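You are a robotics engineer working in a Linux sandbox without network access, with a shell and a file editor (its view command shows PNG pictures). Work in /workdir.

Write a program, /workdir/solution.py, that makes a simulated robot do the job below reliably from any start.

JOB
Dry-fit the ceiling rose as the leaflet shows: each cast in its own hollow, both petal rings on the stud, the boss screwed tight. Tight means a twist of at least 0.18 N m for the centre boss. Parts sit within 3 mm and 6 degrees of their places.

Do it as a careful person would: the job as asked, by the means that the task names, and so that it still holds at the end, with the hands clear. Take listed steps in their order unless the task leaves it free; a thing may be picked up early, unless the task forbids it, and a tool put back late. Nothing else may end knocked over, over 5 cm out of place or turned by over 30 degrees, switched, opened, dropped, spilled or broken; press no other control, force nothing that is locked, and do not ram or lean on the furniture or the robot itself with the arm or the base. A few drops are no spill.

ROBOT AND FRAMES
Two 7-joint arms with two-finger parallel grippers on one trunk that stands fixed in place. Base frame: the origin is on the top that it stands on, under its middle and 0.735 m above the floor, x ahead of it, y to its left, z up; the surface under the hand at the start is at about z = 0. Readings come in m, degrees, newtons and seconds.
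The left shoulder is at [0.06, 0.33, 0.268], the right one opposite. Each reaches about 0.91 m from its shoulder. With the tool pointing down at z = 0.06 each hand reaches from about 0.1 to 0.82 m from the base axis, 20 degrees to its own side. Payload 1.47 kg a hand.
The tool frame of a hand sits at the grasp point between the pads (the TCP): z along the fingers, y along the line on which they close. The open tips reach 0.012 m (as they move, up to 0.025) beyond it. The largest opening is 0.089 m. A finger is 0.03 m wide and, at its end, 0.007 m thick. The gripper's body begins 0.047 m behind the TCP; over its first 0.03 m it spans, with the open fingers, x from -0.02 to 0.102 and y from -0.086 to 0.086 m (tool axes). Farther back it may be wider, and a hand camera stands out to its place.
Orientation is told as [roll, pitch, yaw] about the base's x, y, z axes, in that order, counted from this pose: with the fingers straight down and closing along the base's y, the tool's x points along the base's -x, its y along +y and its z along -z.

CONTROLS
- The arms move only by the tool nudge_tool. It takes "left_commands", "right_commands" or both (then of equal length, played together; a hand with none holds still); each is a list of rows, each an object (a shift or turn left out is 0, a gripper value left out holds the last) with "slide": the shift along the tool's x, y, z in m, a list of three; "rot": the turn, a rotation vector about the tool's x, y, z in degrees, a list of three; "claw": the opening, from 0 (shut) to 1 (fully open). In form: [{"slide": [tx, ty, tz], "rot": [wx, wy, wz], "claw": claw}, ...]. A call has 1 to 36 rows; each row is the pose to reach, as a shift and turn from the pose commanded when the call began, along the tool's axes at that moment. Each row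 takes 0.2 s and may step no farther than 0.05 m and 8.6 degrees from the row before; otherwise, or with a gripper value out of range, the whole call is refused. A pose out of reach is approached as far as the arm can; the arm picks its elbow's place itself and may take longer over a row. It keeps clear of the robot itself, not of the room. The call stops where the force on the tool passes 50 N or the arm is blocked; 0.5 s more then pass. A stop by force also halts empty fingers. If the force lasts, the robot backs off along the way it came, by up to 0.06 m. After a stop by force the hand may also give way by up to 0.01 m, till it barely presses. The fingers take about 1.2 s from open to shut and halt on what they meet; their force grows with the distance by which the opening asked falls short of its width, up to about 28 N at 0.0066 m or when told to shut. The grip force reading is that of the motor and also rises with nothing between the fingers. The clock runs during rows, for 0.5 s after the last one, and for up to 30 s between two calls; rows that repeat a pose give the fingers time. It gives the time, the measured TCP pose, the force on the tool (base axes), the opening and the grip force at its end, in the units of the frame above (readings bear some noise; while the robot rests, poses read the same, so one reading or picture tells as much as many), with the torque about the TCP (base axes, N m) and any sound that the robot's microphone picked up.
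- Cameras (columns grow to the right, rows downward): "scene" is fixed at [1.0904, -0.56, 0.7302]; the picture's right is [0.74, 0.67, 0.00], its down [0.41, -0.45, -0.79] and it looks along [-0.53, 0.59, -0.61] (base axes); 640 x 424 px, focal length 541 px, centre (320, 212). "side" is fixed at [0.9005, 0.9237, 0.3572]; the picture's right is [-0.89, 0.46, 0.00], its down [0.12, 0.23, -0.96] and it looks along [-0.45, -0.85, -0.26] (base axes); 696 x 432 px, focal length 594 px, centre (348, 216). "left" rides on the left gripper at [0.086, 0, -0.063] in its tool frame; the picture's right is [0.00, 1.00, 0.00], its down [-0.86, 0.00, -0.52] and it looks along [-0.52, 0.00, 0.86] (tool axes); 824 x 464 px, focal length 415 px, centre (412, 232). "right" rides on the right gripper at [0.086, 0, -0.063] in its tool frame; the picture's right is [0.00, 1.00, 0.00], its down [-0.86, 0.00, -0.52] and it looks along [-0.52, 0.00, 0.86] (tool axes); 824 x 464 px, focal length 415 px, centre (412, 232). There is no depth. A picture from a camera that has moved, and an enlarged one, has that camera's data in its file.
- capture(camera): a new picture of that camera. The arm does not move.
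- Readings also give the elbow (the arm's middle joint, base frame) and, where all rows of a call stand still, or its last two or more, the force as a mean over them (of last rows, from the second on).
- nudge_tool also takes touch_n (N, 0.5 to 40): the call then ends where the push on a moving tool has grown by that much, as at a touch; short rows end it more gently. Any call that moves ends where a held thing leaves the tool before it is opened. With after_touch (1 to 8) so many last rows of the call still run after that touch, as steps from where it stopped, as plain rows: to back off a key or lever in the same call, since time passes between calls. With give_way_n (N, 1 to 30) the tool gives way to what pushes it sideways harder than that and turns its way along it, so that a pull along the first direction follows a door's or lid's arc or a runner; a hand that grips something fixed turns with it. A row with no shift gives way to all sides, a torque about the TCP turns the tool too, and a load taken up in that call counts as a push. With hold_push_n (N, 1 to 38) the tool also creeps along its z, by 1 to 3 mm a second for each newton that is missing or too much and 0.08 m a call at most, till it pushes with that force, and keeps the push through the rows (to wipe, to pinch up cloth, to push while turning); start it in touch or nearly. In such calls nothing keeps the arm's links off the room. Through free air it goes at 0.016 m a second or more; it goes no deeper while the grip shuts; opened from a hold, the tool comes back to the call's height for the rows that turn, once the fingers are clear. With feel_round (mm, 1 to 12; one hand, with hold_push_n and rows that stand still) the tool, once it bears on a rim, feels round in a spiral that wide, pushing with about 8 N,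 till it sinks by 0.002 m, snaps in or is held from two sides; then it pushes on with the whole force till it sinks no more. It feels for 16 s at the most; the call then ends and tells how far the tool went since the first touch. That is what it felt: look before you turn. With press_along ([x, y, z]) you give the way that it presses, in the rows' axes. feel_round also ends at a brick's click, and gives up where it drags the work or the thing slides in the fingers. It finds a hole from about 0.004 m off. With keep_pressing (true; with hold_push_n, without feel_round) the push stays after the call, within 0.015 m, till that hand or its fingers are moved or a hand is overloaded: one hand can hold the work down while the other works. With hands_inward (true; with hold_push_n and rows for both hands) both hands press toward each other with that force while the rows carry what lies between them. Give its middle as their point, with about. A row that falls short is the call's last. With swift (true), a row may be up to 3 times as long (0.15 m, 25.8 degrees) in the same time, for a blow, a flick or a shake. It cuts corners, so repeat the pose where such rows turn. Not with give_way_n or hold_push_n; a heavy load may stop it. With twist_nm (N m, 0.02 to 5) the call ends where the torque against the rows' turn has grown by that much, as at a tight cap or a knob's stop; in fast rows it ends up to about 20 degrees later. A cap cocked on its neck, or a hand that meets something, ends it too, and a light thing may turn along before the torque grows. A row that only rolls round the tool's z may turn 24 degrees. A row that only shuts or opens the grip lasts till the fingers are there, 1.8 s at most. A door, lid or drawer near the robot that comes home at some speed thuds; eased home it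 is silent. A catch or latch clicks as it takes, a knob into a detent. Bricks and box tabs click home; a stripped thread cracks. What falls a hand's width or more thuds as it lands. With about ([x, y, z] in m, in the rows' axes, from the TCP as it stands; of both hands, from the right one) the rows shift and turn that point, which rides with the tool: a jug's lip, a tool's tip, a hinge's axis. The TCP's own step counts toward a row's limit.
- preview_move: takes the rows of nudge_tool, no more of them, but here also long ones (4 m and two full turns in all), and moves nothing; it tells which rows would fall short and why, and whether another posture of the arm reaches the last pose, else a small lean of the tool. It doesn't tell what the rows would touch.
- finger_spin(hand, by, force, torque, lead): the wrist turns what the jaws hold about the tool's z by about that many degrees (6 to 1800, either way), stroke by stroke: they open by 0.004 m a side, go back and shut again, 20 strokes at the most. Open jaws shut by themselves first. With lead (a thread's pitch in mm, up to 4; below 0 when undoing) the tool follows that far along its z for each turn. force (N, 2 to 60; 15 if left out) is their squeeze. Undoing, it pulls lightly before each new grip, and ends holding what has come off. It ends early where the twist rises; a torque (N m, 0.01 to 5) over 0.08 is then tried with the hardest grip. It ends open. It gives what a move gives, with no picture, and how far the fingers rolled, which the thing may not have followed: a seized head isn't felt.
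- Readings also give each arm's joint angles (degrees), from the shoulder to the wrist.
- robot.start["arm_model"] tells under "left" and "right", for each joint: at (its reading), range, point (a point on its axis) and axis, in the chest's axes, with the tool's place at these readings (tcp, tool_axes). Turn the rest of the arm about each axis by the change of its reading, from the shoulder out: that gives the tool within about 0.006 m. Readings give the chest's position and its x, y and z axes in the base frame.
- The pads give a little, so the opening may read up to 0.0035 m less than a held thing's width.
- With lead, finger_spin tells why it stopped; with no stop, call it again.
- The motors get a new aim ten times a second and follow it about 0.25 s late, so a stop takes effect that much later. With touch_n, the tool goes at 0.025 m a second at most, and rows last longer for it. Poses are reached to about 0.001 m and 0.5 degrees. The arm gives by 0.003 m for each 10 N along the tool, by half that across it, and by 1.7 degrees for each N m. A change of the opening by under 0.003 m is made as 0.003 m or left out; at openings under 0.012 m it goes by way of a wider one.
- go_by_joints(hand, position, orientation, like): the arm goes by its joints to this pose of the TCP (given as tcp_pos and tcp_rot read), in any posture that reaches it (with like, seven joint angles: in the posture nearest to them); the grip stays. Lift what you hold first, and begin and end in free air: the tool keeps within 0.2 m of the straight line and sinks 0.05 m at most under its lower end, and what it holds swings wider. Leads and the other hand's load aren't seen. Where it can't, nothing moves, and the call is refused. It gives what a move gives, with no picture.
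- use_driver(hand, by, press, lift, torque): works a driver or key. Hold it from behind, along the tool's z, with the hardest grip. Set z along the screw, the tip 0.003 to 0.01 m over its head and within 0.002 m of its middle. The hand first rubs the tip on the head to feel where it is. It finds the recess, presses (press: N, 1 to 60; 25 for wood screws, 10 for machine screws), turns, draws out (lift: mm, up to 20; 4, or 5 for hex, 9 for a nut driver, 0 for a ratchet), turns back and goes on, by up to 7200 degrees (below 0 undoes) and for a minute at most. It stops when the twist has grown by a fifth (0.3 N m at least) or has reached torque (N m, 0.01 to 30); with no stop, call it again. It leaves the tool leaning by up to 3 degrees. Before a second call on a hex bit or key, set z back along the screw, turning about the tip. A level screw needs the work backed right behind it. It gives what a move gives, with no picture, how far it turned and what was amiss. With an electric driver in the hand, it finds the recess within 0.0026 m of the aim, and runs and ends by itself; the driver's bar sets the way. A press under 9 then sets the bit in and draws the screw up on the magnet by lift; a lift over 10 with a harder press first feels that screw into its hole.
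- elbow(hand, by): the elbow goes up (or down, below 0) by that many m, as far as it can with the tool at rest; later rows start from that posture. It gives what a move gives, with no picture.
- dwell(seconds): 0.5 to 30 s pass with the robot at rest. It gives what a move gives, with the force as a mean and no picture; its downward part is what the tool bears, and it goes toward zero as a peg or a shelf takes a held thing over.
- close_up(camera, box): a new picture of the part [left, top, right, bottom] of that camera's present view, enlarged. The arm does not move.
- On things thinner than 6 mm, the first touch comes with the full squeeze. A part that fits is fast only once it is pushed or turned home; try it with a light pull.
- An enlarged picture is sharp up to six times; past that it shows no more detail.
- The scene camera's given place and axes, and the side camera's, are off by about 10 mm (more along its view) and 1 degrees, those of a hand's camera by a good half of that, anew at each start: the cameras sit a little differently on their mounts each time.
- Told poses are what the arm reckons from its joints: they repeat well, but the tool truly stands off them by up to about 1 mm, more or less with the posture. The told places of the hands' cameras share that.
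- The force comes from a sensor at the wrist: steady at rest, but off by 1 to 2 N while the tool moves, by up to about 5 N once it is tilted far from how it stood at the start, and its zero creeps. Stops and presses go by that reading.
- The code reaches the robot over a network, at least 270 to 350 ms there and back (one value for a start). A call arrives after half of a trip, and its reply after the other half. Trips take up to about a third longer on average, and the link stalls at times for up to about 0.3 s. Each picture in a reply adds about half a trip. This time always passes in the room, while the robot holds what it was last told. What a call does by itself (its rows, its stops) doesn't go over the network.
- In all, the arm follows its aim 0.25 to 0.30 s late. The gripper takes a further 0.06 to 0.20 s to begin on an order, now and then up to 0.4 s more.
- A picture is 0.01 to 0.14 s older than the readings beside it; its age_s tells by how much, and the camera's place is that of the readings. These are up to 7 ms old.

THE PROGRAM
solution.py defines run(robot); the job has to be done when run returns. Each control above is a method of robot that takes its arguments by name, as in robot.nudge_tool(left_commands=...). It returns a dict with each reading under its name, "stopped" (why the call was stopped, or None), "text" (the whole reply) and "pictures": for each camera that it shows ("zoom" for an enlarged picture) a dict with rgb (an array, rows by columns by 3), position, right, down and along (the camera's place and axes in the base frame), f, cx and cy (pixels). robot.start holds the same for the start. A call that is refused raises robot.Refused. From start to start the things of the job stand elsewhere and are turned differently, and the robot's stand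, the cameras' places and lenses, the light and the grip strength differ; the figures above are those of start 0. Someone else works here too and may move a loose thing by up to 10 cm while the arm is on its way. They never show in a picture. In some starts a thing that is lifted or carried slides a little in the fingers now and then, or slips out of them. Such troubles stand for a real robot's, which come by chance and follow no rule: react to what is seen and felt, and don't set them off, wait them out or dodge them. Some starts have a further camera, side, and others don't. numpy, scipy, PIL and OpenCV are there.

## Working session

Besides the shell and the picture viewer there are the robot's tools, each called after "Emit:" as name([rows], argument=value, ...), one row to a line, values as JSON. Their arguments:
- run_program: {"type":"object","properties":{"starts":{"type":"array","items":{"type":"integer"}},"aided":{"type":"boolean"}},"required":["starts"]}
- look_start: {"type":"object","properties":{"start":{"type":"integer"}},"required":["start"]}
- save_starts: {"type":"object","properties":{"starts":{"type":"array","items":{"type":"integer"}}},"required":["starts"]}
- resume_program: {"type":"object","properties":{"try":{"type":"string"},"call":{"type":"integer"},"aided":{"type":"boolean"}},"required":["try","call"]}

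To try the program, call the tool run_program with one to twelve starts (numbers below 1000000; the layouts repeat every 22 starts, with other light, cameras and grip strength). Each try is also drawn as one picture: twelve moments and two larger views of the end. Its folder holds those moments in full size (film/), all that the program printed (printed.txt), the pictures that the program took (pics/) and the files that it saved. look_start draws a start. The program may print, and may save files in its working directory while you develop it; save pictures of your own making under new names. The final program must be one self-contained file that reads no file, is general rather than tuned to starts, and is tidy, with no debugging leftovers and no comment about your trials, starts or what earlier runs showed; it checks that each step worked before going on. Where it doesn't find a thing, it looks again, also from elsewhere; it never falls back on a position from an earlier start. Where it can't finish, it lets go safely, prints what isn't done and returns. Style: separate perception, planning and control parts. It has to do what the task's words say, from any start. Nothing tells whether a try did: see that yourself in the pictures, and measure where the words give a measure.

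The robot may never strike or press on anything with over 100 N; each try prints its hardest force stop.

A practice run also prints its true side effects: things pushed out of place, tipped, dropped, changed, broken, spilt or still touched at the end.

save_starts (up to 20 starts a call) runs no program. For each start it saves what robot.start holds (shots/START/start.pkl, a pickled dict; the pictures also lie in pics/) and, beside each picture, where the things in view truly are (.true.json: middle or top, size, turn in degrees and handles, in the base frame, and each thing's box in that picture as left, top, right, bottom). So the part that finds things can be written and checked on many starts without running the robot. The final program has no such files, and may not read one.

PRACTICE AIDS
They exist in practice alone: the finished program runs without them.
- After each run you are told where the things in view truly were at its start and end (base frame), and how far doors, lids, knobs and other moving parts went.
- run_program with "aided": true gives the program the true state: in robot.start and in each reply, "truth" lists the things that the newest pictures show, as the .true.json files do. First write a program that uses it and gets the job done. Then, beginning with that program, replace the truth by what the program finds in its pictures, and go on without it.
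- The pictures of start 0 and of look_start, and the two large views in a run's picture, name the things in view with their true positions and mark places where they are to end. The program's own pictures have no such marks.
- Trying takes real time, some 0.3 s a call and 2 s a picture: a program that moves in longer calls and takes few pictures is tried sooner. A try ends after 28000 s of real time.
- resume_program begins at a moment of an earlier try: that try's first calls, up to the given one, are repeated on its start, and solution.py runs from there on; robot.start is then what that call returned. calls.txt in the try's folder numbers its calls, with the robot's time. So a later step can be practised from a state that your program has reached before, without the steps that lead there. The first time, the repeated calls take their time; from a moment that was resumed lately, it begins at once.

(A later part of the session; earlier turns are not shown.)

```bash
cd /workdir; cat src/d_bench* src/e_parts*
```

```text
# ======================================================================================
# Perception: the plate, the mat and the leaflet
# ======================================================================================

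LEAFLET_ON_FOOT = make_pose(3 * MM * EZ, turn(EY, 90 - LEAFLET_LEAN)) @ make_pose((-LEAFLET_SIZE[0] / 2, 0, 0))
PLATE_RIM = Sheet([circle(PLATE_RADIUS, 60)], PLATE.tint, 1)


@dataclass(eq=False)
class Part:
    shape: Solid
    pose: np.ndarray
    score: float = 1.0
    seat: int = None
    sighting: View = None

    @property
    def middle(self):
        return apply(self.pose, self.shape.middle[None])[0]


@dataclass
class Bench:
    """What is known of the table: where the fixtures are, to within a doubt, and the parts."""
    plate: np.ndarray
    mat: np.ndarray
    leaflet: np.ndarray
    doubt: float
    parts: list = field(default_factory=list)

    def ground(self, points, spread=0.0):
        """The height of the table, mat or plate under points, the last two grown by a spread."""
        return np.where(self.over_plate(points, spread), PLATE_TOP, np.where(self.over_mat(points, spread), MAT_TOP, 0))

    def over_mat(self, points, spread=0.0):
        return np.all(np.abs((points - self.mat[:3, 3]) @ self.mat[:3, :2]) < MAT_SIZE / 2 + spread, -1)

    def over_plate(self, points, spread=0.0):
        return np.linalg.norm(points[..., :2] - self.plate[:2, 3], axis=-1) < PLATE_RADIUS + spread

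    def move_plate(self, plate):
        motion = levelled(plate, PLATE_TOP) @ inverse(self.plate)
        self.plate = motion @ self.plate
        for part in self.parts:
            part.pose = part.pose if part.seat is None else motion @ part.pose

    def seat_pose(self, shape, seat):
        return self.plate @ SEATS[shape][seat]

    def free_seats(self, shape):
        taken = [part.seat for part in self.parts if part.shape is shape]
        return [seat for seat in range(len(SEATS[shape])) if seat not in taken]

    def loose(self, shape=None):
        return [part for part in self.parts if shape in (None, part.shape) and part.seat is None]

    def seated(self):
        return [part for part in self.parts if part.seat is not None]

    def trusted(self):
        """The seated parts, and for each free seat the best seen loose one, if it was seen well."""
        good = sorted((part for part in self.loose() if part.score > 0.5), key=lambda part: -part.score)
        kinds = [[part for part in good if part.shape is shape][:len(self.free_seats(shape))] for shape in SEATS]
        return sum(kinds, self.seated())

    def lacks(self, shape):
        return len(self.loose(shape)) < len(self.free_seats(shape))

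    def next_shape(self):
        return next((shape for shape in SEATS if self.free_seats(shape)), None)

    def others(self, part):
        return [other for other in self.parts if other is not part]


def levelled(pose, z):
    return flat_pose(pose[0, 3], pose[1, 3], z, yaw_of(pose))


def pose_grid(centre, shifts, yaws):
    """Poses shifted level from a centre pose and turned about the vertical through it."""
    x, y, yaw = (values.ravel() for values in np.meshgrid(shifts, shifts, yaws))
    return make_pose(centre[:3, 3] + np.c_[x, y, 0 * x], turn(EZ, yaw) @ centre[:3, :3])


def best_sheet_pose(sheet, views, poses, gap):
    """Of many poses, the one that puts the sheet's tint inside its outline and none outside."""
    some = slice(None, None, max(1, len(sheet.points) // 150))
    merit = np.zeros(len(poses))
    for view, batch in itertools.product(views, np.array_split(np.arange(len(poses)), 1 + len(poses) // 4000)):
        level = int(np.clip(np.log2(gap * view.f / np.linalg.norm(poses[0, :3, 3] - view.eye)) - 1, 0, 3))
        sides = [view.project(apply(poses[batch], sheet.points[some] + side * sheet.inward[some]))[0]
                 for side in (gap, -gap)]
        inner, outer = (tinted(view.colours(pixels, level), sheet.tint).clip(0) for pixels in sides)
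        step = ((inner - outer) / (np.maximum(inner, outer) + 30)).clip(-0.3, 0.5)
        merit[batch] += np.mean(step * view.frames(sides[0]) * view.frames(sides[1]), 1)
    return poses[merit.argmax()]


def search_sheet(sheet, views, poses, gap):
    pose = best_sheet_pose(sheet, views, poses, gap)
    for size in (gap, gap / 2):
        near = pose_grid(pose, np.linspace(-1.5, 1.5, 7) * size, np.linspace(-1, 1, 9) * size / (2 * MM))
        pose = best_sheet_pose(sheet, views, near, size / 2)
    return pose


def find_plate(view, guess, span, in_front=()):
    """Search the plate within a span of a guess. Of its four like turns, take the guess's."""
    pose = best_sheet_pose(PLATE_RIM, [view], pose_grid(guess, np.arange(-span, span, 0.012), [0]), 12 * MM)
    pose = search_sheet(PLATE, [view], pose_grid(pose, np.linspace(-18, 18, 10) * MM, np.arange(-44, 45, 4)), 5 * MM)
    fit = fit_shape(PLATE, pose, [view], 4 * MM, (20, 20, 20, 2, 2, 5), in_front=in_front)
    return fit if fit.score > 0.45 and fit.count > 100 else None


def find_mat(views, plate):
    poses = pose_grid(levelled(plate, MAT_TOP), np.linspace(-0.048, 0.048, 9), np.arange(0, 180, 3))
    mat = fit_shape(MAT, search_sheet(MAT, views, poses, 10 * MM), views, 6 * MM, (20, 20, 0.3, 0.05, 0.05, 3)).pose
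    return flat_pose(*mat[:2, 3], MAT_TOP, yaw_of(mat) + 180 * (mat[:3, 0] @ mat[:3, 3] < 0))


def find_leaflet(views, mat):
    """The leaflet stands behind the mat. Its pose is that of the middle of its lower edge."""
    behind = mat @ make_pose((-MAT_SIZE[0] / 2 - 0.06, 0, -MAT_TOP)) @ LEAFLET_ON_FOOT
    poses = pose_grid(behind, np.linspace(-0.16, 0.16, 29), np.arange(-15, 16, 3))
    fit = fit_shape(LEAFLET, search_sheet(LEAFLET, views, poses, 10 * MM), views, 8 * MM, (20, 20, 1, 0.5, 0.5, 3))
    return levelled(fit.pose @ inverse(LEAFLET_ON_FOOT), 0)


def first_impression(view):
    """The bench roughly, from a camera whose own place is only roughly known."""
    fit = find_plate(view, flat_pose(0.5, 0, PLATE_TOP, 0), 0.45)
    if fit is None:
        return None
    plate = levelled(fit.pose, PLATE_TOP)
    view.pose = plate @ inverse(fit.pose) @ view.pose
    mat = find_mat([view], plate)
    return Bench(plate, mat, find_leaflet([view], mat), doubt=0.035)


def calibrate_camera(sights):
    """How a hand's camera truly sits on its mount, and where the plate is, from pairs of
    a view with its told pose and the plate as fitted in it."""
    first = levelled(sights[0][1].pose, PLATE_TOP)
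    arm_error = np.diag(np.r_[[0.4 * MM] * 3, np.radians([0.06] * 3)] ** 2)
    scales = [np.linalg.cholesky(np.linalg.inv(np.linalg.inv(fit.information) + arm_error)).T for _, fit in sights]
    sigma = np.r_[4 * MM, 4 * MM, 7 * MM, np.radians([0.6] * 3), 0.1, 0.1, 0.5 * MM, np.radians([0.1, 0.1, 10])]

    def unpack(x):
        return twisted(np.eye(4), x[:6], np.zeros(3)), twisted(first, x[6:], first[:3, 3])

    def misses(scaled):
        mount_error, plate = unpack(scaled * sigma)
        rows = [scale @ twist_between(fit.pose, view.told @ inverse(view.told @ mount_error) @ plate, fit.pose[:3, 3])
                for (view, fit), scale in zip(sights, scales)]
        return np.concatenate([*rows, scaled])

    mount_error, plate = unpack(least_squares(misses, np.zeros(12), loss="soft_l1", f_scale=3).x * sigma)
    return mount_error, levelled(plate, PLATE_TOP)


# ======================================================================================
# Perception: the loose and the seated parts
# ======================================================================================

FALLEN_ROLLS = {FLOWER: [[90], [160]], LARGE_RING: [[170]], SMALL_RING: [[170]], BOSS: [[90]]}


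@dataclass
class Spot:
    """A white patch in a picture, and about where its middle lies."""
    view: View
    outline: np.ndarray
    pixel: np.ndarray
    place: np.ndarray
    sharpness: float

    def __post_init__(self):
        self.area = cv2.contourArea(self.outline)
        self.corner = self.outline.min(0) - 12
        self.mask = np.zeros((self.outline.max(0) + 12 - self.corner)[::-1], np.float32)
        cv2.fillPoly(self.mask, [self.outline - self.corner], 1)

    def holds(self, pixels):
        where = (pixels - self.corner).reshape(-1, pixels.shape[-2], 2).astype(np.float32)
        return cv2.remap(self.mask, where, None, cv2.INTER_LINEAR).reshape(pixels.shape[:-1])

    def is_whole(self):
        return self.view.shows(self.view.on_level(self.outline, self.place[2])).all()

    def looks_like_plaster(self):
        around = cv2.dilate(self.mask, np.ones((21, 21))) - cv2.dilate(self.mask, np.ones((7, 7)))
        inside, outside = (self.view.colours(np.argwhere(mask)[None, ::1 + int(mask.sum()) // 500, ::-1] + self.corner)[0]
                           for mask in (self.mask, around))
        red, _, blue = np.median(inside, 0)
        return 0.55 * red < blue < 1.3 * red and np.median(inside.min(1)) > 1.15 * np.median(outside.min(1))


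def behind_leaflet(bench, eye, point):
    return leaflet_distance(bench, np.linspace(point, eye, 80)).min() < 3 * MM


def white_spots(view, bench):
    """Patches of a part's size that are whiter than what is round them, at any brightness."""
    white = np.log(tinted(view.levels[0], None) + 12)
    slope = np.hypot(*np.gradient(cv2.GaussianBlur(white, (0, 0), 1)))
    spots = []
    for level in np.arange(3.7, 5.5, 0.12):
        for outline in cv2.findContours((white > level).astype(np.uint8), cv2.RETR_LIST, cv2.CHAIN_APPROX_NONE)[0]:
            if len(outline) < 40 or cv2.contourArea(outline, oriented=True) > -100:
                continue
            moments, outline = cv2.moments(outline), outline[:, 0]
            pixel = np.array([moments["m10"], moments["m01"]]) / moments["m00"]
            place = view.on_level(pixel, bench.ground(view.on_level(pixel, PLATE_TOP)) + 12 * MM)
            area = moments["m00"] * (view.project(place)[1] / view.f) ** 2
            sharpness = np.percentile(slope[outline[:, 1], outline[:, 0]], 25)
            if 250e-6 < area < 5500e-6 and sharpness > 0.02:
                spots.append(Spot(view, outline, pixel, place, sharpness))
    kept = []
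    for spot in sorted(spots, key=lambda spot: (not view.frames(spot.outline).all(), -spot.sharpness * np.sqrt(spot.area))):
        if (not any(other.holds(spot.outline[::5]).max() + spot.holds(other.outline[::5]).max() for other in kept)
                and bench.over_mat(spot.place, 0.25) and spot.looks_like_plaster()
                and not behind_leaflet(bench, view.eye, spot.place)):
            kept.append(spot)
    return kept


def shown_skin(shape, rotations, to_eye):
    """The areas of a part's skin that face the eye, and how brightly they are lit from above."""
    normals = shape.skin_normals @ np.swapaxes(rotations, -1, -2)
    return (normals @ to_eye).clip(0), (0.15 + 1.4 * unit(normals)[..., 2]).clip(0, 1)


def overlap(spot, shape, poses):
    """How well a part in these poses accounts for a spot: its lit side in it, and nothing left over."""
    areas, light = shown_skin(shape, poses[..., :3, :3], -spot.view.rays(spot.pixel))
    pixels, depth = spot.view.project(apply(poses, shape.skin))
    inside = spot.holds(pixels) * areas
    filled = np.sum(inside * (spot.view.f / depth) ** 2, -1) / spot.area
    return np.sum(inside * light, -1) / np.sum(areas * light, -1) * np.minimum(filled, 1)


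def resting_poses(spot, shape, bench):
    """Groups of poses in which a part would make this spot: seated, standing, tipped or fallen over."""
    def under_spot(rotations, ground):
        weights = np.prod(shown_skin(shape, rotations, -spot.view.rays(spot.pixel)), 0)
        bright = np.sum(shape.skin @ np.swapaxes(rotations, 1, 2) * weights[..., None], 1) / weights.sum(1)[:, None]
        heights = ground - shape.lowest(rotations) + bright[:, 2]
        return make_pose(spot.view.on_level(np.tile(spot.pixel, (len(heights), 1)), heights) - bright, rotations)

    yaws = turn(EZ, np.arange(0, 360, 10))
    standing, ground = yaws[:1] if shape.is_round else yaws, bench.ground(spot.place)
    yield under_spot(standing, ground)
    for rolls in FALLEN_ROLLS.get(shape, [[90, -90], [130, -130], [179]]):
        yield under_spot(np.vstack([yaws @ turn(EX, roll) for roll in rolls]), ground)
    if shape in (BROAD_LEAF, SLIM_LEAF):
        yield under_spot(yaws @ turn(EY, -90), ground)
    local = apply(inverse(bench.mat), spot.place[None])[0, :2]
    for axis in np.flatnonzero(np.abs(np.abs(local) - MAT_SIZE / 2) < 0.7 * shape.radius):
        edge = np.cross(EZ, bench.mat[:3, axis] * np.sign(local[axis]))
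        yield under_spot(np.vstack([turn(edge, tilt) @ standing for tilt in (10, 22, 34)]), 0)
    if bench.over_plate(spot.place, shape.radius):
        yield bench.plate @ SEATS[shape]
        yield under_spot(turn(EX, 2) @ standing, ground - HOLLOW_DEPTH / 2)


def attitude_gap(shape, poses, pose):
    """By how many degrees poses are turned from a pose; round parts may spin freely."""
    axes = [2] if shape.is_round else [0, 2]
    return np.max([angle_between(poses[..., :3, axis], pose[:3, axis]) for axis in axes], 0)


def odds_of(pose):
    """Parts mostly stand level."""
    return np.interp(tilt_of(pose), [0, 0.5, 45, 60, 180], [1, 0.94, 0.94, 0.9, 0.85])


def plain_bottom(part, view):
    """1 unless the picture shows relief where the part's flat bottom would have to be."""
    if angle_between(part.pose[:3, 2], part.middle - view.eye) > 60:
        return 1
    bottom = part.shape.skin[part.shape.skin[:, 2] == 0]
    pairs = apply(part.pose, bottom[:, None] + at_height(circle(1.2 * MM, 4), 0))
    white = np.log(tinted(view.colours(view.project(pairs)[0]), None) + 12)
    return np.interp(np.median(np.ptp(white, axis=1)), [0.04, 0.1], [1, 0.6])


def flutes_agree(pose, views):
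    """How much of the grain on the boss runs along its flutes, if it has this pose; 0.5 by chance."""
    flank = apply(pose, BOSS_FLANK)
    normals = unit(np.cross(np.roll(flank, -1, 1) - np.roll(flank, 1, 1), np.gradient(flank, axis=0)))
    across = along = 1e-9
    for view in views:
        white = np.log(tinted(view.colours(view.project(flank)[0]), None) + 12)
        facing = ((angle_between(normals, view.eye - flank) < 60) & view.shows(flank))[1:-1]
        across += np.sum(np.abs(np.roll(white, 1, 1) + np.roll(white, -1, 1) - 2 * white)[1:-1] * facing)
        along += np.sum(np.abs(np.diff(white, 2, axis=0)) * facing)
    return across / (across + along)


def turn_to_petals(part, view):
    """A round part's pose with its x axis along a petal."""
    shape, angles = part.shape, np.arange(0, 360, 2.5)
    rings = apply(part.pose, np.array([at_height(arc(radius, angles), z) for radius, z in shape.petal_rings]))
    white = np.log(tinted(view.colours(view.project(rings)[0]), None) + 12)
    wave = np.sum((white - white.mean()) * view.shows(rings) * np.exp(1j * shape.petals * np.radians(angles)))
    return part.pose @ make_pose(rotation=turn(EZ, np.degrees(np.angle(wave)) / shape.petals))


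def witnesses(bench, views, place, count=3):
    """The views that show a place best: from near, from above and from different sides."""
    ring = place + at_height(circle(0.02, 6), 0)
    views = [view for view in views if view.shows(ring).mean() > 0.6 and not behind_leaflet(bench, view.eye, place)]
    to_eye = np.reshape([view.eye - place for view in views], (-1, 3))
    merit = unit(to_eye)[:, 2] ** 2 * [view.f for view in views] / np.linalg.norm(to_eye, axis=1)
    chosen = []
    while len(chosen) < min(count, len(views)):
        chosen.append(merit.argmax())
        merit *= (0.1 + angle_between(to_eye, to_eye[chosen[-1]]) / 25).clip(0, 1)
        merit[chosen] = 0
    return [views[k] for k in chosen]


def fit_leaning(bench, shape, start, views, others):
    """A part that does not stand level, as the views show it. It has to rest on something,
    and unless it has fallen over it needs an edge, the plate or another part to lean on."""
    fit = fit_shape(shape, start, views, 4 * MM, (5, 5, 1.5, 8, 8, 10), in_front=others)
    corners, middle = apply(fit.pose, shape.corners), apply(fit.pose, shape.middle[None])[0]
    on_plate = bench.over_plate(corners).any()
    on_parts = any(box_distance(apply(inverse(fit.pose) @ other.pose, other.shape.shell), shape.low, shape.high).min() < 2 * MM
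                   for other in others)
    height = np.min(corners[:, 2] - bench.ground(corners, -2 * MM))
    rise = np.clip(height, -HOLLOW_DEPTH * on_plate, 0.03 * on_parts) - height
    if abs(rise) > 0.3 * MM:
        sight = middle - views[0].eye
        fit = fit_shape(shape, shifted(fit.pose, rise * sight / sight[2]), views, 2 * MM, (3, 3, 0.1, 1, 1, 3), in_front=others)
    bottom = apply(fit.pose, shape.points[shape.points[:, 2] == 0])
    under = bench.ground(bottom, 2 * MM)
    on_edge = np.any((under > max(bottom[:, 2].min(), 0) + 2 * MM) & (np.abs(bottom[:, 2] - under) < 3 * MM))
    return Part(shape, fit.pose, fit.score * (1 if on_plate or on_parts or on_edge or tilt_of(fit.pose) > 75 else 0.7))


def refit_boss(bench, part, views):
    """In outline the boss is all but a ball. So try every way for it to rest, and judge by its flutes too."""
    yaws = turn(EZ, np.arange(0, 360, 30))
    rotations = np.vstack([yaws[:1], yaws @ turn(EX, 80), yaws @ turn(EX, 103)])
    starts = make_pose(part.middle - rotations @ BOSS.middle, rotations)
    starts[:, 2, 3] = bench.ground(part.middle) - BOSS.lowest(rotations)
    found = []
    for start in (part.pose, *starts):
        upright = tilt_of(start) < 0.5
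        fit = fit_shape(InShade(BOSS), start, views, 4 * MM, (5, 5, 0.1, 0.1, 0.1, 1) if upright else (5, 5, 0.5, 6, 6, 10))
        pose = levelled(fit.pose, start[2, 3]) if upright else fit.pose
        found.append((fit.score * flutes_agree(pose, views) * odds_of(pose), fit.score, pose))
    merit, score, pose = max(found, key=lambda option: option[0])
    return Part(BOSS, pose, min(score, merit / 0.5), sighting=views[0])


def refit(bench, part, views):
    """The part as these views show it, near its pose so far. One that stands level stays so,
    and one that seemed to lean a little may turn out to be level."""
    shape, tilt = part.shape, tilt_of(part.pose)
    if shape is BOSS:
        return refit_boss(bench, part, views)
    near = [other for other in bench.others(part) if other.pose[2, 3] > part.pose[2, 3] - 12 * MM
            and 0.01 < np.linalg.norm(other.middle - part.middle) < other.shape.radius + 0.05]
    levels = np.array([0, MAT_TOP, PLATE_TOP, PLATE_TOP + SEATS[shape][0, 2, 3]])
    level = levels[np.abs(levels - part.pose[2, 3]).argmin()]
    found = []
    for slide in shape.slides:
        if tilt < 12:
            fit = fit_shape(shape, levelled(part.pose @ slide, level), views, 4 * MM, (5, 5, 0.1, 0.1, 0.1, 10), in_front=near)
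            found.append(Part(shape, levelled(fit.pose, level), fit.score))
        if tilt > 0.5:
            found.append(fit_leaning(bench, shape, part.pose @ slide, views, near))
    best = max(found, key=lambda option: option.score * odds_of(option.pose) ** 2)
    best.score *= plain_bottom(best, views[0])
    best.sighting = views[0]
    if shape.petals and tilt_of(best.pose) < 45:
        best.pose = turn_to_petals(best, views[0])
    return best


def identify(spot, bench, views):
    """The part that a spot most likely is, or None."""
    guesses = []
    for shape in SEATS:
        for poses in resting_poses(spot, shape, bench):
            merit = overlap(spot, shape, poses) * odds_of(poses)
            for _ in range(1 if shape is BOSS else 4):
                guesses.append(Part(shape, poses[merit.argmax()], merit.max()))
                merit[attitude_gap(shape, poses, guesses[-1].pose) < 40] = 0
    guesses.sort(key=lambda guess: -guess.score)
    views = [spot.view] + [view for view in witnesses(bench, views, spot.place) if view is not spot.view][:2]
    found = [refit(replace(bench, parts=bench.seated()), guess, views) for guess in guesses[:10] if guess.score > max(0.4, 0.8 * guesses[0].score)]
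    for part in found:
        part.score *= odds_of(part.pose) * np.sqrt(overlap(spot, part.shape, part.pose))
    return max(found, key=lambda part: part.score, default=None)


def share_explained(spot, part):
    """The share of a spot that a part covers."""
    areas, _ = shown_skin(part.shape, part.pose[:3, :3], -spot.view.rays(spot.pixel))
    pixels, depth = spot.view.project(apply(part.pose, part.shape.skin))
    return np.sum(spot.holds(pixels) * areas * (spot.view.f / depth) ** 2) / spot.area


def misfit(part, poses):
    """How far a part's foot lies at most from where it would in each of these poses."""
    shape = part.shape
    if shape.is_round:
        lean = np.radians(attitude_gap(shape, poses, part.pose)) * shape.high[0]
        return np.hypot(np.linalg.norm(poses[..., :3, 3] - part.pose[:3, 3], axis=-1), lean)
    foot = shape.corners[shape.corners[:, 2] == 0]
    return np.linalg.norm(apply(poses, foot) - apply(part.pose, foot), axis=-1).max(-1)


def seat_of(part, plate):
    """The seat that a part is in, or None."""
    misses = misfit(part, plate @ SEATS[part.shape])
    return int(misses.argmin()) if misses.min() < 2.5 * MM else None


def unexplained(bench, spots):
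    """The spots that no trusted part accounts for, first those that are likeliest to be parts."""
    parts = bench.trusted()
    spots = [spot for spot in spots if sum(share_explained(spot, part) for part in parts) < 0.5]
    return sorted(spots, key=lambda spot: -spot.sharpness * (1 if bench.over_mat(spot.place, 0.05) else 0.5))


def notice_parts(bench, views):
    """Add to the bench the parts that the views show and that it lacks, or has elsewhere.
    Return all white spots, also those that are cut off."""
    spots = [spot for view in views for spot in white_spots(view, bench)]
    spots.sort(key=lambda spot: np.linalg.norm(spot.view.eye - spot.place) / unit(spot.view.eye - spot.place)[2] ** 2)
    for spot in filter(Spot.is_whole, spots):
        shares = {part: share_explained(spot, part) for part in bench.parts
                  if np.linalg.norm(part.middle - spot.place) < part.shape.radius + 0.1}
        rivals = [part for part, share in shares.items() if share > 0.15]
        explained = sum(shares.values()) > 0.7
        doubtful = any(part.score < 0.65 and part.sighting in views for part in rivals)
        if any(part.seat is not None for part in rivals) or (explained and not doubtful):
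            continue
        best = identify(spot, bench, views)
        if best and best.score > max([0.4] + [part.score if explained else 0.6 for part in rivals]):
            bench.parts = [part for part in bench.parts if part not in rivals] + [best]
            seat = seat_of(best, bench.plate)
            best.seat = seat if seat in bench.free_seats(best.shape) else None
    return spots


def sight_plate(bench, view, in_front=()):
    """The plate as a close view shows it, so that the camera's small errors drop out."""
    fit = fit_shape(PLATE, bench.plate, [view], 3 * MM, (3, 3, 1, 0.2, 0.2, 1),
                    in_front=[*in_front, *bench.loose()], riders=bench.seated())
    log('plate fit %.2f %.0f' % (fit.score, fit.count))
    return fit.pose if fit.score > 0.4 and fit.count > 15 else None


def sight_held(held, view, slack=(1.5, 0.5, 0.15, 0.7, 0.7, 3)):
    """A part's pose in the tool's frame, near its pose so far."""
    starts = view.tool @ flat_pose(0, 0, 0, [0] if held.shape.is_round else [0, -1.2, 1.2]) @ held.pose
    fits = [fit_shape(InShade(held.shape), start, [view], 2 * MM, slack, view.tool[:3, :3]) for start in starts]
    best = max(fits, key=lambda fit: fit.score)
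    return Part(held.shape, inverse(view.tool) @ best.pose, best.score)


def tied_to_plate(bench, views, in_front=()):
    """Those of the views that show the plate, with their poses corrected by where they show it."""
    plates = [(view, plate) for view in views if (plate := sight_plate(bench, view, in_front)) is not None]
    for view, plate in plates:
        view.pose = bench.plate @ inverse(plate) @ view.pose
    return [view for view, _ in plates]


def sits_home(bench, part, views, in_shade=False):
    """Whether views that are tied to the plate bear out that a part is in its seat."""
    above = [other for other in bench.seated() if other.pose[2, 3] > part.pose[2, 3] + MM]
    shape = InShade(part.shape) if in_shade else part.shape
    fit = fit_shape(shape, part.pose, views, 3 * MM, (3, 3, 0.3, 0.3, 0.3, 5), in_front=above)
    log('HOME' if in_shade else 'REVIEW', part.shape.name, part.seat, part in bench.parts, tw(part.pose, fit.pose), 'sc %.2f n %.0f misfit %.1f' % (fit.score, fit.count, 1000 * misfit(Part(part.shape, fit.pose), part.pose)))
    least_score, most_misfit = (0.48, 2.2 * MM) if in_shade else (0.4, 2.8 * MM)
    return fit.score > least_score and misfit(Part(part.shape, fit.pose), part.pose) < most_misfit


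def review_plate(bench, views, stud_is_sure):
    """From views of the whole plate, learn where it is, which seats are filled and what else lies on it."""
    if not any(sight_plate(bench, view) is not None for view in views):
        if fits := [fit for view in views if (fit := find_plate(view, bench.plate, 0.15))]:
            bench.move_plate(max(fits, key=lambda fit: fit.score).pose)
    views = tied_to_plate(bench, views)
    if not views:
        raise Hitch("the plate is not to be seen")
    bench.parts = [part for part in bench.parts if part.seat is not None or not bench.over_plate(part.middle)]
    if shape := bench.next_shape():
        bench.parts += [Part(shape, bench.seat_pose(shape, seat), seat=seat) for seat in bench.free_seats(shape)]
    for part in sorted(bench.seated(), key=lambda part: -part.pose[2, 3]):
        if on_stud(part.shape) and stud_is_sure:
            continue
        if not sits_home(bench, part, views):
            bench.parts.remove(part)
        elif on_stud(part.shape):
            stud_is_sure = True  # the parts under this one hold it up
    notice_parts(bench, views)
```

```bash
cd /workdir; cat src/h_grasps* src/j_control*
```

```text
# ======================================================================================
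# Planning: how to hold a part, and where to take it
# ======================================================================================

APPROACH = 0.07       # the hand comes in, and leaves, so far along its fingers
LIFT = 0.035          # a part is raised so far, and hovers so far over where it goes
RELEASE_SPARE = 8 * MM


def backed(tools, distance):
    return tools @ make_pose(-distance * EZ)


def tool_tilt(tools):
    return angle_between(tools[..., :3, 2], -EZ)


def entry_depth(shape):
    """How far a part goes down from where it enters its hollow, or meets the stud, to its seat."""
    return STUD_HEIGHT - SEATS[shape][0, 2, 3] if on_stud(shape) else HOLLOW_DEPTH


def hover_height(shape):
    return max(LIFT, entry_depth(shape) + 15 * MM)


@dataclass
class Grips:
    """Ways to hold a part: the tool's poses in the part's frame, the widths there, and their costs."""
    poses: np.ndarray
    widths: np.ndarray
    costs: np.ndarray

    def __getitem__(self, k):
        return Grips(self.poses[k], self.widths[k], self.costs[k])


@functools.cache
def all_grips(shape):
    """The pads lie on the part's walls along a grip line. The hand may be pitched about that line, set
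    aside along the pads, and take more or less of the wall than the part's seat just leaves free."""
    free = shape.wall - 2 * MM - (0.2 * (shape.wall - 6 * MM) if on_stud(shape) else HOLLOW_DEPTH)
    lines = shape.grip_lines or [(np.zeros(3), way, 2 * shape.high[0]) for way in range(0, 180, 15)]
    pitches = [0, *np.outer([10, 20, *range(30, 180, 15)], [1, -1]).ravel()]
    wall = np.arange(0.25 * MM, shape.wall, 0.5 * MM) - shape.wall + free / 2
    rows = []
    for pitch, aside, more in itertools.product(pitches, np.array([0, 11, -11]) * MM, np.array([0, -1, -2, 3.5]) * MM):
        pitched = turn(EY, pitch) @ TOOL_DOWN
        on_pad = (np.abs(aside + wall * pitched[2, 0]) < 15 * MM) & (wall * pitched[2, 2] < free / 2 + more)
        if on_pad.sum() * 0.5 * MM < 4 * MM or (abs(pitch) > 40 and more < 0):
            continue
        for (point, way, width), flip in itertools.product(lines, (-90, 90)):
            rotation = turn(EZ, way + flip) @ pitched
            place = point + (shape.wall - free / 2) * EZ + rotation @ (-aside, 0, free / 2 + more - fingertip(width))
            cost = 40 * abs(aside) + max(50 * more, -200 * more) + 12 * abs(point[1]) + (width > 3 * shape.high[1])
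            rows.append((make_pose(place, rotation), width, cost))
    grips = Grips(*map(np.array, zip(*rows)))
    return grips[box_gap(grips.poses, HAND_BOXES, shape.shell, 0.01) >= 0.01]


def lowest_of_hand(tools, widths):
    corners = np.array([[box_corners(*box) for box in hand_boxes(width)] for width in np.unique(widths)])
    own = corners.reshape(len(corners), -1, 3)[np.unique(widths, return_inverse=True)[1]]
    return apply(tools, own)[..., 2].min(-1)


def hand_costs(bench, tools, widths, spare, parts, least=1.4 * MM):
    """The cost of coming close to things on the way in and as the fingers move; infinite at a touch."""
    costs = np.zeros(len(tools))
    for width, (back, gape) in itertools.product(
            np.unique(widths), [(0, 0), (0, spare), (0.015, spare), (0.04, spare), (APPROACH, spare)]):
        k = np.flatnonzero((widths == width) & np.isfinite(costs))
        if len(k):
            ground, things = hand_gaps(bench, backed(tools[k], back), min(width + gape, FULL_OPENING), parts, 8 * MM)
            touch = np.minimum(ground, things) < least
            costs[k] = np.where(touch, np.inf, np.maximum(costs[k], (8 * MM - things) / (4 * MM)))
    return costs


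def arm_costs(reach, tools, costs, rise):
    """Add the cost of the arm's posture. Also give its joints when backed off, and when raised."""
    costs, (drawn_back, raised) = np.array(costs), np.zeros((2, len(tools), 7))
    k = np.flatnonzero(np.isfinite(costs))
    joints, found = reach.postures(tools[k])
    costs[k], k, joints = np.where(found, costs[k], np.inf), k[found], joints[found]
    if len(k):
        for store, poses in ((drawn_back, backed(tools[k], APPROACH)), (raised, shifted(tools[k], rise * EZ))):
            store[k], solved = solve_joints(reach.hand, poses, near=joints)
            costs[k[~solved | (reach.arm_room(store[k]) < -MM)]] = np.inf
        cramped = (12 - np.minimum(joints - JOINT_LOW, JOINT_HIGH - joints).min(1)).clip(0) / 10
        costs[k] += np.abs(joints[:, 2]) / 80 + cramped + (20 - np.abs(joints[:, 5])).clip(0) / 10
    return costs, drawn_back, raised


def picking_tools(part, grips, skew):
    """The tool's poses in these grips. With a skew the fingers come down level but askew,
    and turn the part into the grip as they close."""
    if not skew:
        return part.pose @ grips
    tools = levelled(part.pose, part.pose[2, 3]) @ grips
    tips = make_pose(backed(tools, -0.02)[..., :3, 3])
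    return tips @ flat_pose(0, 0, 0, skew) @ inverse(tips) @ tools


@dataclass
class Pick:
    """A grip, the opening to come in with and the posture to come in from."""
    hand: str
    grip: np.ndarray
    width: float
    opening: float
    joints: np.ndarray
    skew: float = 0

    def tool(self, part):
        return picking_tools(part, self.grip, self.skew)


@dataclass
class Drop:
    """Where a part is let go, in which seat if any, and the posture that holds it above there."""
    pose: np.ndarray
    seat: int
    joints: np.ndarray


class Transfers:
    """Plans how an arm takes a part to a seat, or else to a better place on the mat."""

    def __init__(self, bench, reaches, failed=()):
        """Failed are the tool's poses in grips that have not worked."""
        self.bench, self.reaches, self.failed = bench, reaches, failed

    def picks(self, reach, part, grips, skew=0):
        """The grips by which the arm can take the part, cheapest first, and the picks for them."""
        tools, others = picking_tools(part, grips.poses, skew), self.bench.others(part)
        usable = tool_tilt(tools) < 62
        grips, tools = grips[usable], tools[usable]
        spares = np.full(len(tools), (16 + abs(skew)) * MM)
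        costs = hand_costs(self.bench, tools, grips.widths, (16 + abs(skew)) * MM, others)
        if skew:
            costs += hand_costs(self.bench, tools, grips.widths + spares, 0, [part], 3 * MM)
        tight = np.flatnonzero((costs > 0.7) & (skew == 0))
        narrow = hand_costs(self.bench, tools[tight], grips.widths[tight], 8 * MM, others) + 0.7
        spares[tight[narrow < costs[tight]]], costs[tight] = 8 * MM, np.minimum(narrow, costs[tight])
        costs += grips.costs + tool_tilt(tools) / 30
        for failed in self.failed:
            costs += 2 * close_poses(tools, failed, 0.02, 12)
        costs, joints, _ = arm_costs(reach, tools, costs, LIFT)
        costs += travel(reach.joints, joints) / 400
        costs -= close_poses(backed(tools, APPROACH), tool_pose(reach.hand, reach.joints), 0.01, 7)
        openings = np.minimum(grips.widths + spares, FULL_OPENING)
        order = np.argsort(costs)[:np.isfinite(costs).sum()]
        return (replace(grips, costs=costs)[order],
                [Pick(reach.hand, grips.poses[k], grips.widths[k], openings[k], joints[k], skew) for k in order])

    def seatings(self, reach, shape, grips, others, start_joints, least=1.4 * MM):
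        """The cheapest way to a free seat, as cost, number of the grip and drop."""
        box = np.array([[shape.low, shape.high]])
        loose = [apply(other.pose, other.shape.shell) for other in others if other.seat is None]
        turns = flat_pose(0, 0, 0, np.linspace(0, 360, shape.likenesses, endpoint=False))
        goals = [(seat, self.bench.seat_pose(shape, seat) @ turned) for seat in self.bench.free_seats(shape) for turned in turns]
        seats, poses = map(np.array, zip(*goals))
        blocked = box_gap(poses, box, np.vstack([np.zeros((0, 3)), *loose]), MM) < 0
        k, goal = (index.ravel() for index in np.indices((len(grips.costs), len(goals))))
        tools = poses[goal] @ grips.poses[k]
        near = [other for other in others if self.bench.over_plate(other.middle, 0.15)]
        costs = hand_costs(self.bench, tools, grips.widths[k], RELEASE_SPARE, near, least) + np.where(blocked[goal], np.inf, 0)
        costs, _, joints = arm_costs(reach, tools, costs + grips.costs[k] + tool_tilt(tools) / 15, hover_height(shape))
        costs += travel(start_joints[k], joints) / 200
        best = costs.argmin()
        return costs[best], k[best], Drop(poses[goal[best]], seats[goal[best]], joints[best])

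    def to_seat(self, part):
        """The best pick and drop that seat the part at one go, or None."""
        grips = all_grips(part.shape)
        pitch = tool_tilt(grips.poses)
        floor = lowest_of_hand(grips.poses, grips.widths)
        plain = (pitch < 1) & (np.abs(floor - floor[0]) < 0.1 * MM)
        pitched = (pitch > 1) & (pitch < (21 if on_stud(part.shape) else 31))
        best = (np.inf, None)
        for tier in (plain, pitched & (floor > floor[0] - 0.55 * MM)):
            for reach in self.reaches if best[0] > 2 and tier.any() else ():
                options, picks = self.picks(reach, part, grips[tier])
                if picks:
                    starts = np.array([pick.joints for pick in picks])
                    cost, k, drop = self.seatings(reach, part.shape, options[:60], self.bench.others(part), starts)
                    if cost < best[0]:
                        best = cost, (picks[k], drop)
        return best[1]

    def free_places(self, shape, others):
        """Level poses on the mat with room round them."""
        x, y = (np.linspace(-half, half, int(half / 0.02)) for half in MAT_SIZE / 2 - 0.035)
        poses = self.bench.mat @ flat_pose(*map(np.ravel, np.meshgrid(x, y, 0, np.arange(0, 360, 30))))
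        corners = apply(poses, box_corners(shape.low, shape.high)[::2])
        poses = poses[self.bench.over_mat(corners, -0.015).all(1)]
        rim = apply(self.bench.plate, PLATE_RIM.points)
        points = np.vstack([rim - 0.01 * EZ, clutter(self.bench, others)])
        gaps = box_gap(poses, np.array([[shape.low, shape.high]]), points, 0.025)
        return poses[(gaps >= 0.025) & ~self.bench.over_plate(poses[:, :3, 3])]

    def rests(self, reach, part, grips, others):
        """Ways to set the part down, cheap ones first, as the grip's number, the drop and the part at rest.
        Let go with a slight lean it settles on its bottom; failing that, a fallen part is laid on its side."""
        shape, options = part.shape, []
        for lean in [0, 15, -15, 30, -30] + [90, -90] * bool(tilt_of(part.pose) > 60):
            rotations = Rotation.from_rotvec(grips.poses[:, :3, 1] * np.radians(lean)).as_matrix()
            tools = make_pose(rotation=rotations) @ grips.poses
            heights = np.maximum(-shape.lowest(rotations), 2 * MM - lowest_of_hand(tools, grips.widths))
            sideways = abs(lean) == 90
            fall = heights + (shape.lowest(rotations) if sideways else rotations[:, 2] @ shape.middle - shape.middle[2])
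            on_end = (np.abs(rotations[:, 2, 0]) > 0.9) & (not shape.is_round)
            costs = grips.costs + fall / (3 * MM) + tool_tilt(tools) / 30 + 20 * sideways
            options += [(costs[k], k, make_pose(heights[k] * EZ, rotations[k]), sideways)
                        for k in np.flatnonzero((fall < 12 * MM) & (tool_tilt(tools) < 62) & ~on_end)]
        places = self.free_places(shape, others)
        detour = np.linalg.norm(places[:, None, :3, 3] - [self.bench.plate[:3, 3], part.middle], axis=-1) @ [4, 2]
        options.sort(key=lambda option: option[0])
        for _, k, attitude, sideways in options[:8] + [option for option in options[8:] if option[3]][:4]:
            tools = places @ attitude @ grips.poses[k]
            costs = hand_costs(self.bench, tools, np.full(len(tools), grips.widths[k]), RELEASE_SPARE, others)
            costs, _, joints = arm_costs(reach, tools, costs + detour, LIFT)
            costs += np.linalg.norm(rotation_vector(places[:, :3, :3] @ attitude[:3, :3] @ part.pose[:3, :3].T), axis=1) / 6
            for _ in range(4):
                n = costs.argmin()
                if np.isfinite(costs[n]):
                    drop = Drop(places[n] @ attitude, None, joints[n])
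                    yield k, drop, Part(shape, drop.pose if sideways else places[n])
                    costs[close_poses(places, places[n], 0.1, 70)] = np.inf

    def to_mat(self, part):
        """A pick and a drop that bring the part to where it can be seated from, or a step nearer to that."""
        others = self.bench.others(part)
        for skew in [0] + [20, -20, 35, -35, 50, -50] * (part.shape is BORDER):
            options = [(reach, *self.picks(reach, part, all_grips(part.shape), skew)) for reach in self.reaches]
            for reach, grips, picks in sorted(options, key=lambda option: option[1].costs.min(initial=np.inf)):
                for k, drop, at_rest in self.rests(reach, part, grips, others) if picks else ():
                    afterwards = Transfers(replace(self.bench, parts=[*others, at_rest]), self.reaches)
                    if tilt_of(at_rest.pose) > 45 or afterwards.to_seat(at_rest):
                        return picks[k], drop
        return None


def screwing_pose(boss, yaw):
    """The tool's pose with the fingers round the boss, straight above the stud."""
    return make_pose(boss[:3, 3] + all_grips(BOSS).poses[0, 2, 3] * EZ, turn(EZ, yaw) @ TOOL_DOWN)


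def screwing_posture(reach, boss):
    """The posture over the boss to screw it from, and the room that the elbow has to swing meanwhile."""
    tool, swivels = screwing_pose(boss, 0)[None], range(-40, 41, 10)
    postures, solved = map(np.concatenate, zip(*(solve_joints(reach.hand, tool, swivel) for swivel in swivels)))
    postures[:, 6] = 0
    free = solved & (postures[:, 0] > reach.turning_range[0]) & (postures[:, 0] < reach.turning_range[1])
    middle = postures[len(postures) // 2]
    over = solve_joints(reach.hand, backed(tool_pose(reach.hand, middle), APPROACH)[None], near=middle)[0][0]
    return over, np.mean(free & (reach.arm_room(postures) >= 0))


# ======================================================================================
# Control
# ======================================================================================

class Hands:
    """The robot's controls, in terms of poses, with its latest readings."""

    def __init__(self, robot):
        self.robot, self.readings = robot, robot.start
        self.mount_error = {hand: np.eye(4) for hand in HANDS}
        self.aims = {hand: self.tool(hand) for hand in HANDS}

    def joints(self, hand):
        return np.array(self.readings[f"{hand}_joint angles"], float)

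    def tool(self, hand):
        turned = Rotation.from_euler("xyz", self.readings[f"{hand}_tcp_rot"], degrees=True)
        return make_pose(self.readings[f"{hand}_tcp_pos"], turned.as_matrix() @ TOOL_DOWN)

    def aim(self, hand):
        """The pose last commanded, from which rows count. The tool stands a little off it at random."""
        tool = self.tool(hand)
        return self.aims[hand] if close_poses(self.aims[hand], tool, 2.5 * MM, 1.5) else tool

    def opening(self, hand):
        return self.readings[f"{hand}_opening"]

    def call(self, control, **arguments):
        """Use a control; tell why it stopped early, if it did."""
        try:
            self.readings = getattr(self.robot, control)(**arguments)
        except self.robot.Refused as refusal:
            raise Hitch(f"{control} was refused: {refusal}") from None
        return self.readings["stopped"]

    def look(self, camera):
        try:
            picture = self.robot.capture(camera=camera)["pictures"][camera]
        except self.robot.Refused as refusal:
            raise Hitch(f"no picture from the {camera} camera: {refusal}") from None
        if camera not in HANDS:
            return View(picture)
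        return View(picture, self.mount_error[camera], self.tool(camera), self.opening(camera))

    def go(self, hand, joints):
        self.aims[hand] = tool = tool_pose(hand, joints)
        orientation = Rotation.from_matrix(tool[:3, :3] @ TOOL_DOWN).as_euler("xyz", degrees=True)
        return self.call("go_by_joints", hand=hand, position=tool[:3, 3].tolist(),
                         orientation=orientation.tolist(), like=joints.tolist())

    def nudge(self, hand, rows, **options):
        return self.call("nudge_tool", **{f"{hand}_commands": rows}, **options)

    def move(self, hand, goals, step=0.02, **options):
        """Go straight from pose to pose, in rows no longer than a step."""
        start, path = self.aim(hand), np.zeros((1, 6))
        for goal in goals:
            relative = inverse(start) @ goal
            target = np.r_[relative[:3, 3], np.degrees(rotation_vector(relative[:3, :3]))]
            count = int(np.max(np.linalg.norm((target - path[-1]).reshape(2, 3), axis=1) / (step, 6))) + 1
            path = np.vstack([path, np.linspace(path[-1], target, count + 1)[1:]])
        stop = self.nudge(hand, [{"slide": row[:3].tolist(), "rot": row[3:].tolist()} for row in path[1:]], **options)
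        passed = np.linspace(path[:-1], path[1:], 40).reshape(-1, 6) if stop else path[-1:]
        poses = start @ make_pose(passed[:, :3], Rotation.from_rotvec(passed[:, 3:], degrees=True).as_matrix())
        self.aims[hand] = poses[np.linalg.norm(poses[:, :3, 3] - self.tool(hand)[:3, 3], axis=1).argmin()]
        return stop

    def shift(self, hand, shift, step=0.02, **options):
        return self.move(hand, [shifted(self.aim(hand), shift)], step, **options)

    def rub_round(self, hand, radius):
        """Press lightly on the load and lead it once round a small circle, so that it drops into an opening."""
        start = self.aim(hand)
        slides = at_height(arc(radius, np.arange(0, 361, 30)), 0) @ start[:3, :3]
        rows = [{"slide": slide.tolist()} for slide in slides] + [{}] * 3
        stop = self.nudge(hand, rows, hold_push_n=4, press_along=(-start[2, :3]).tolist())
        self.aims[hand] = shifted(start, (self.tool(hand)[2, 3] - start[2, 3] - 1.2 * MM) * EZ)
        return stop

    def wind_back(self, hand, degrees):
        """Roll the empty hand till its wrist stands so far short of the middle of its range."""
        roll = -degrees - SIDE[hand] * self.joints(hand)[6]
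        self.aims[hand] = self.aim(hand) @ flat_pose(0, 0, 0, roll)
        self.nudge(hand, [{"rot": [0, 0, float(angle)]} for angle in np.linspace(0, roll, 2 + int(abs(roll) / 24))[1:]])

    def spin(self, hand, degrees, torque):
        """Screw in what is between the fingers; tell how far, and why it stopped early if it did."""
        stop = self.call("finger_spin", hand=hand, by=degrees, torque=torque, lead=THREAD_PITCH / MM)
        return self.readings["fingers rolled"], stop

    def set_opening(self, hand, opening):
        for _ in range(3):
            if abs(self.opening(hand) - opening) > 3 * MM:
                self.nudge(hand, [{"claw": min(opening / FULL_OPENING, 1)}])

    def shut(self, hand):
        self.nudge(hand, [{"claw": 0}] * 2)

    def holds(self, hand, width):
        return -6 * MM < self.opening(hand) - width < 3 * MM
```

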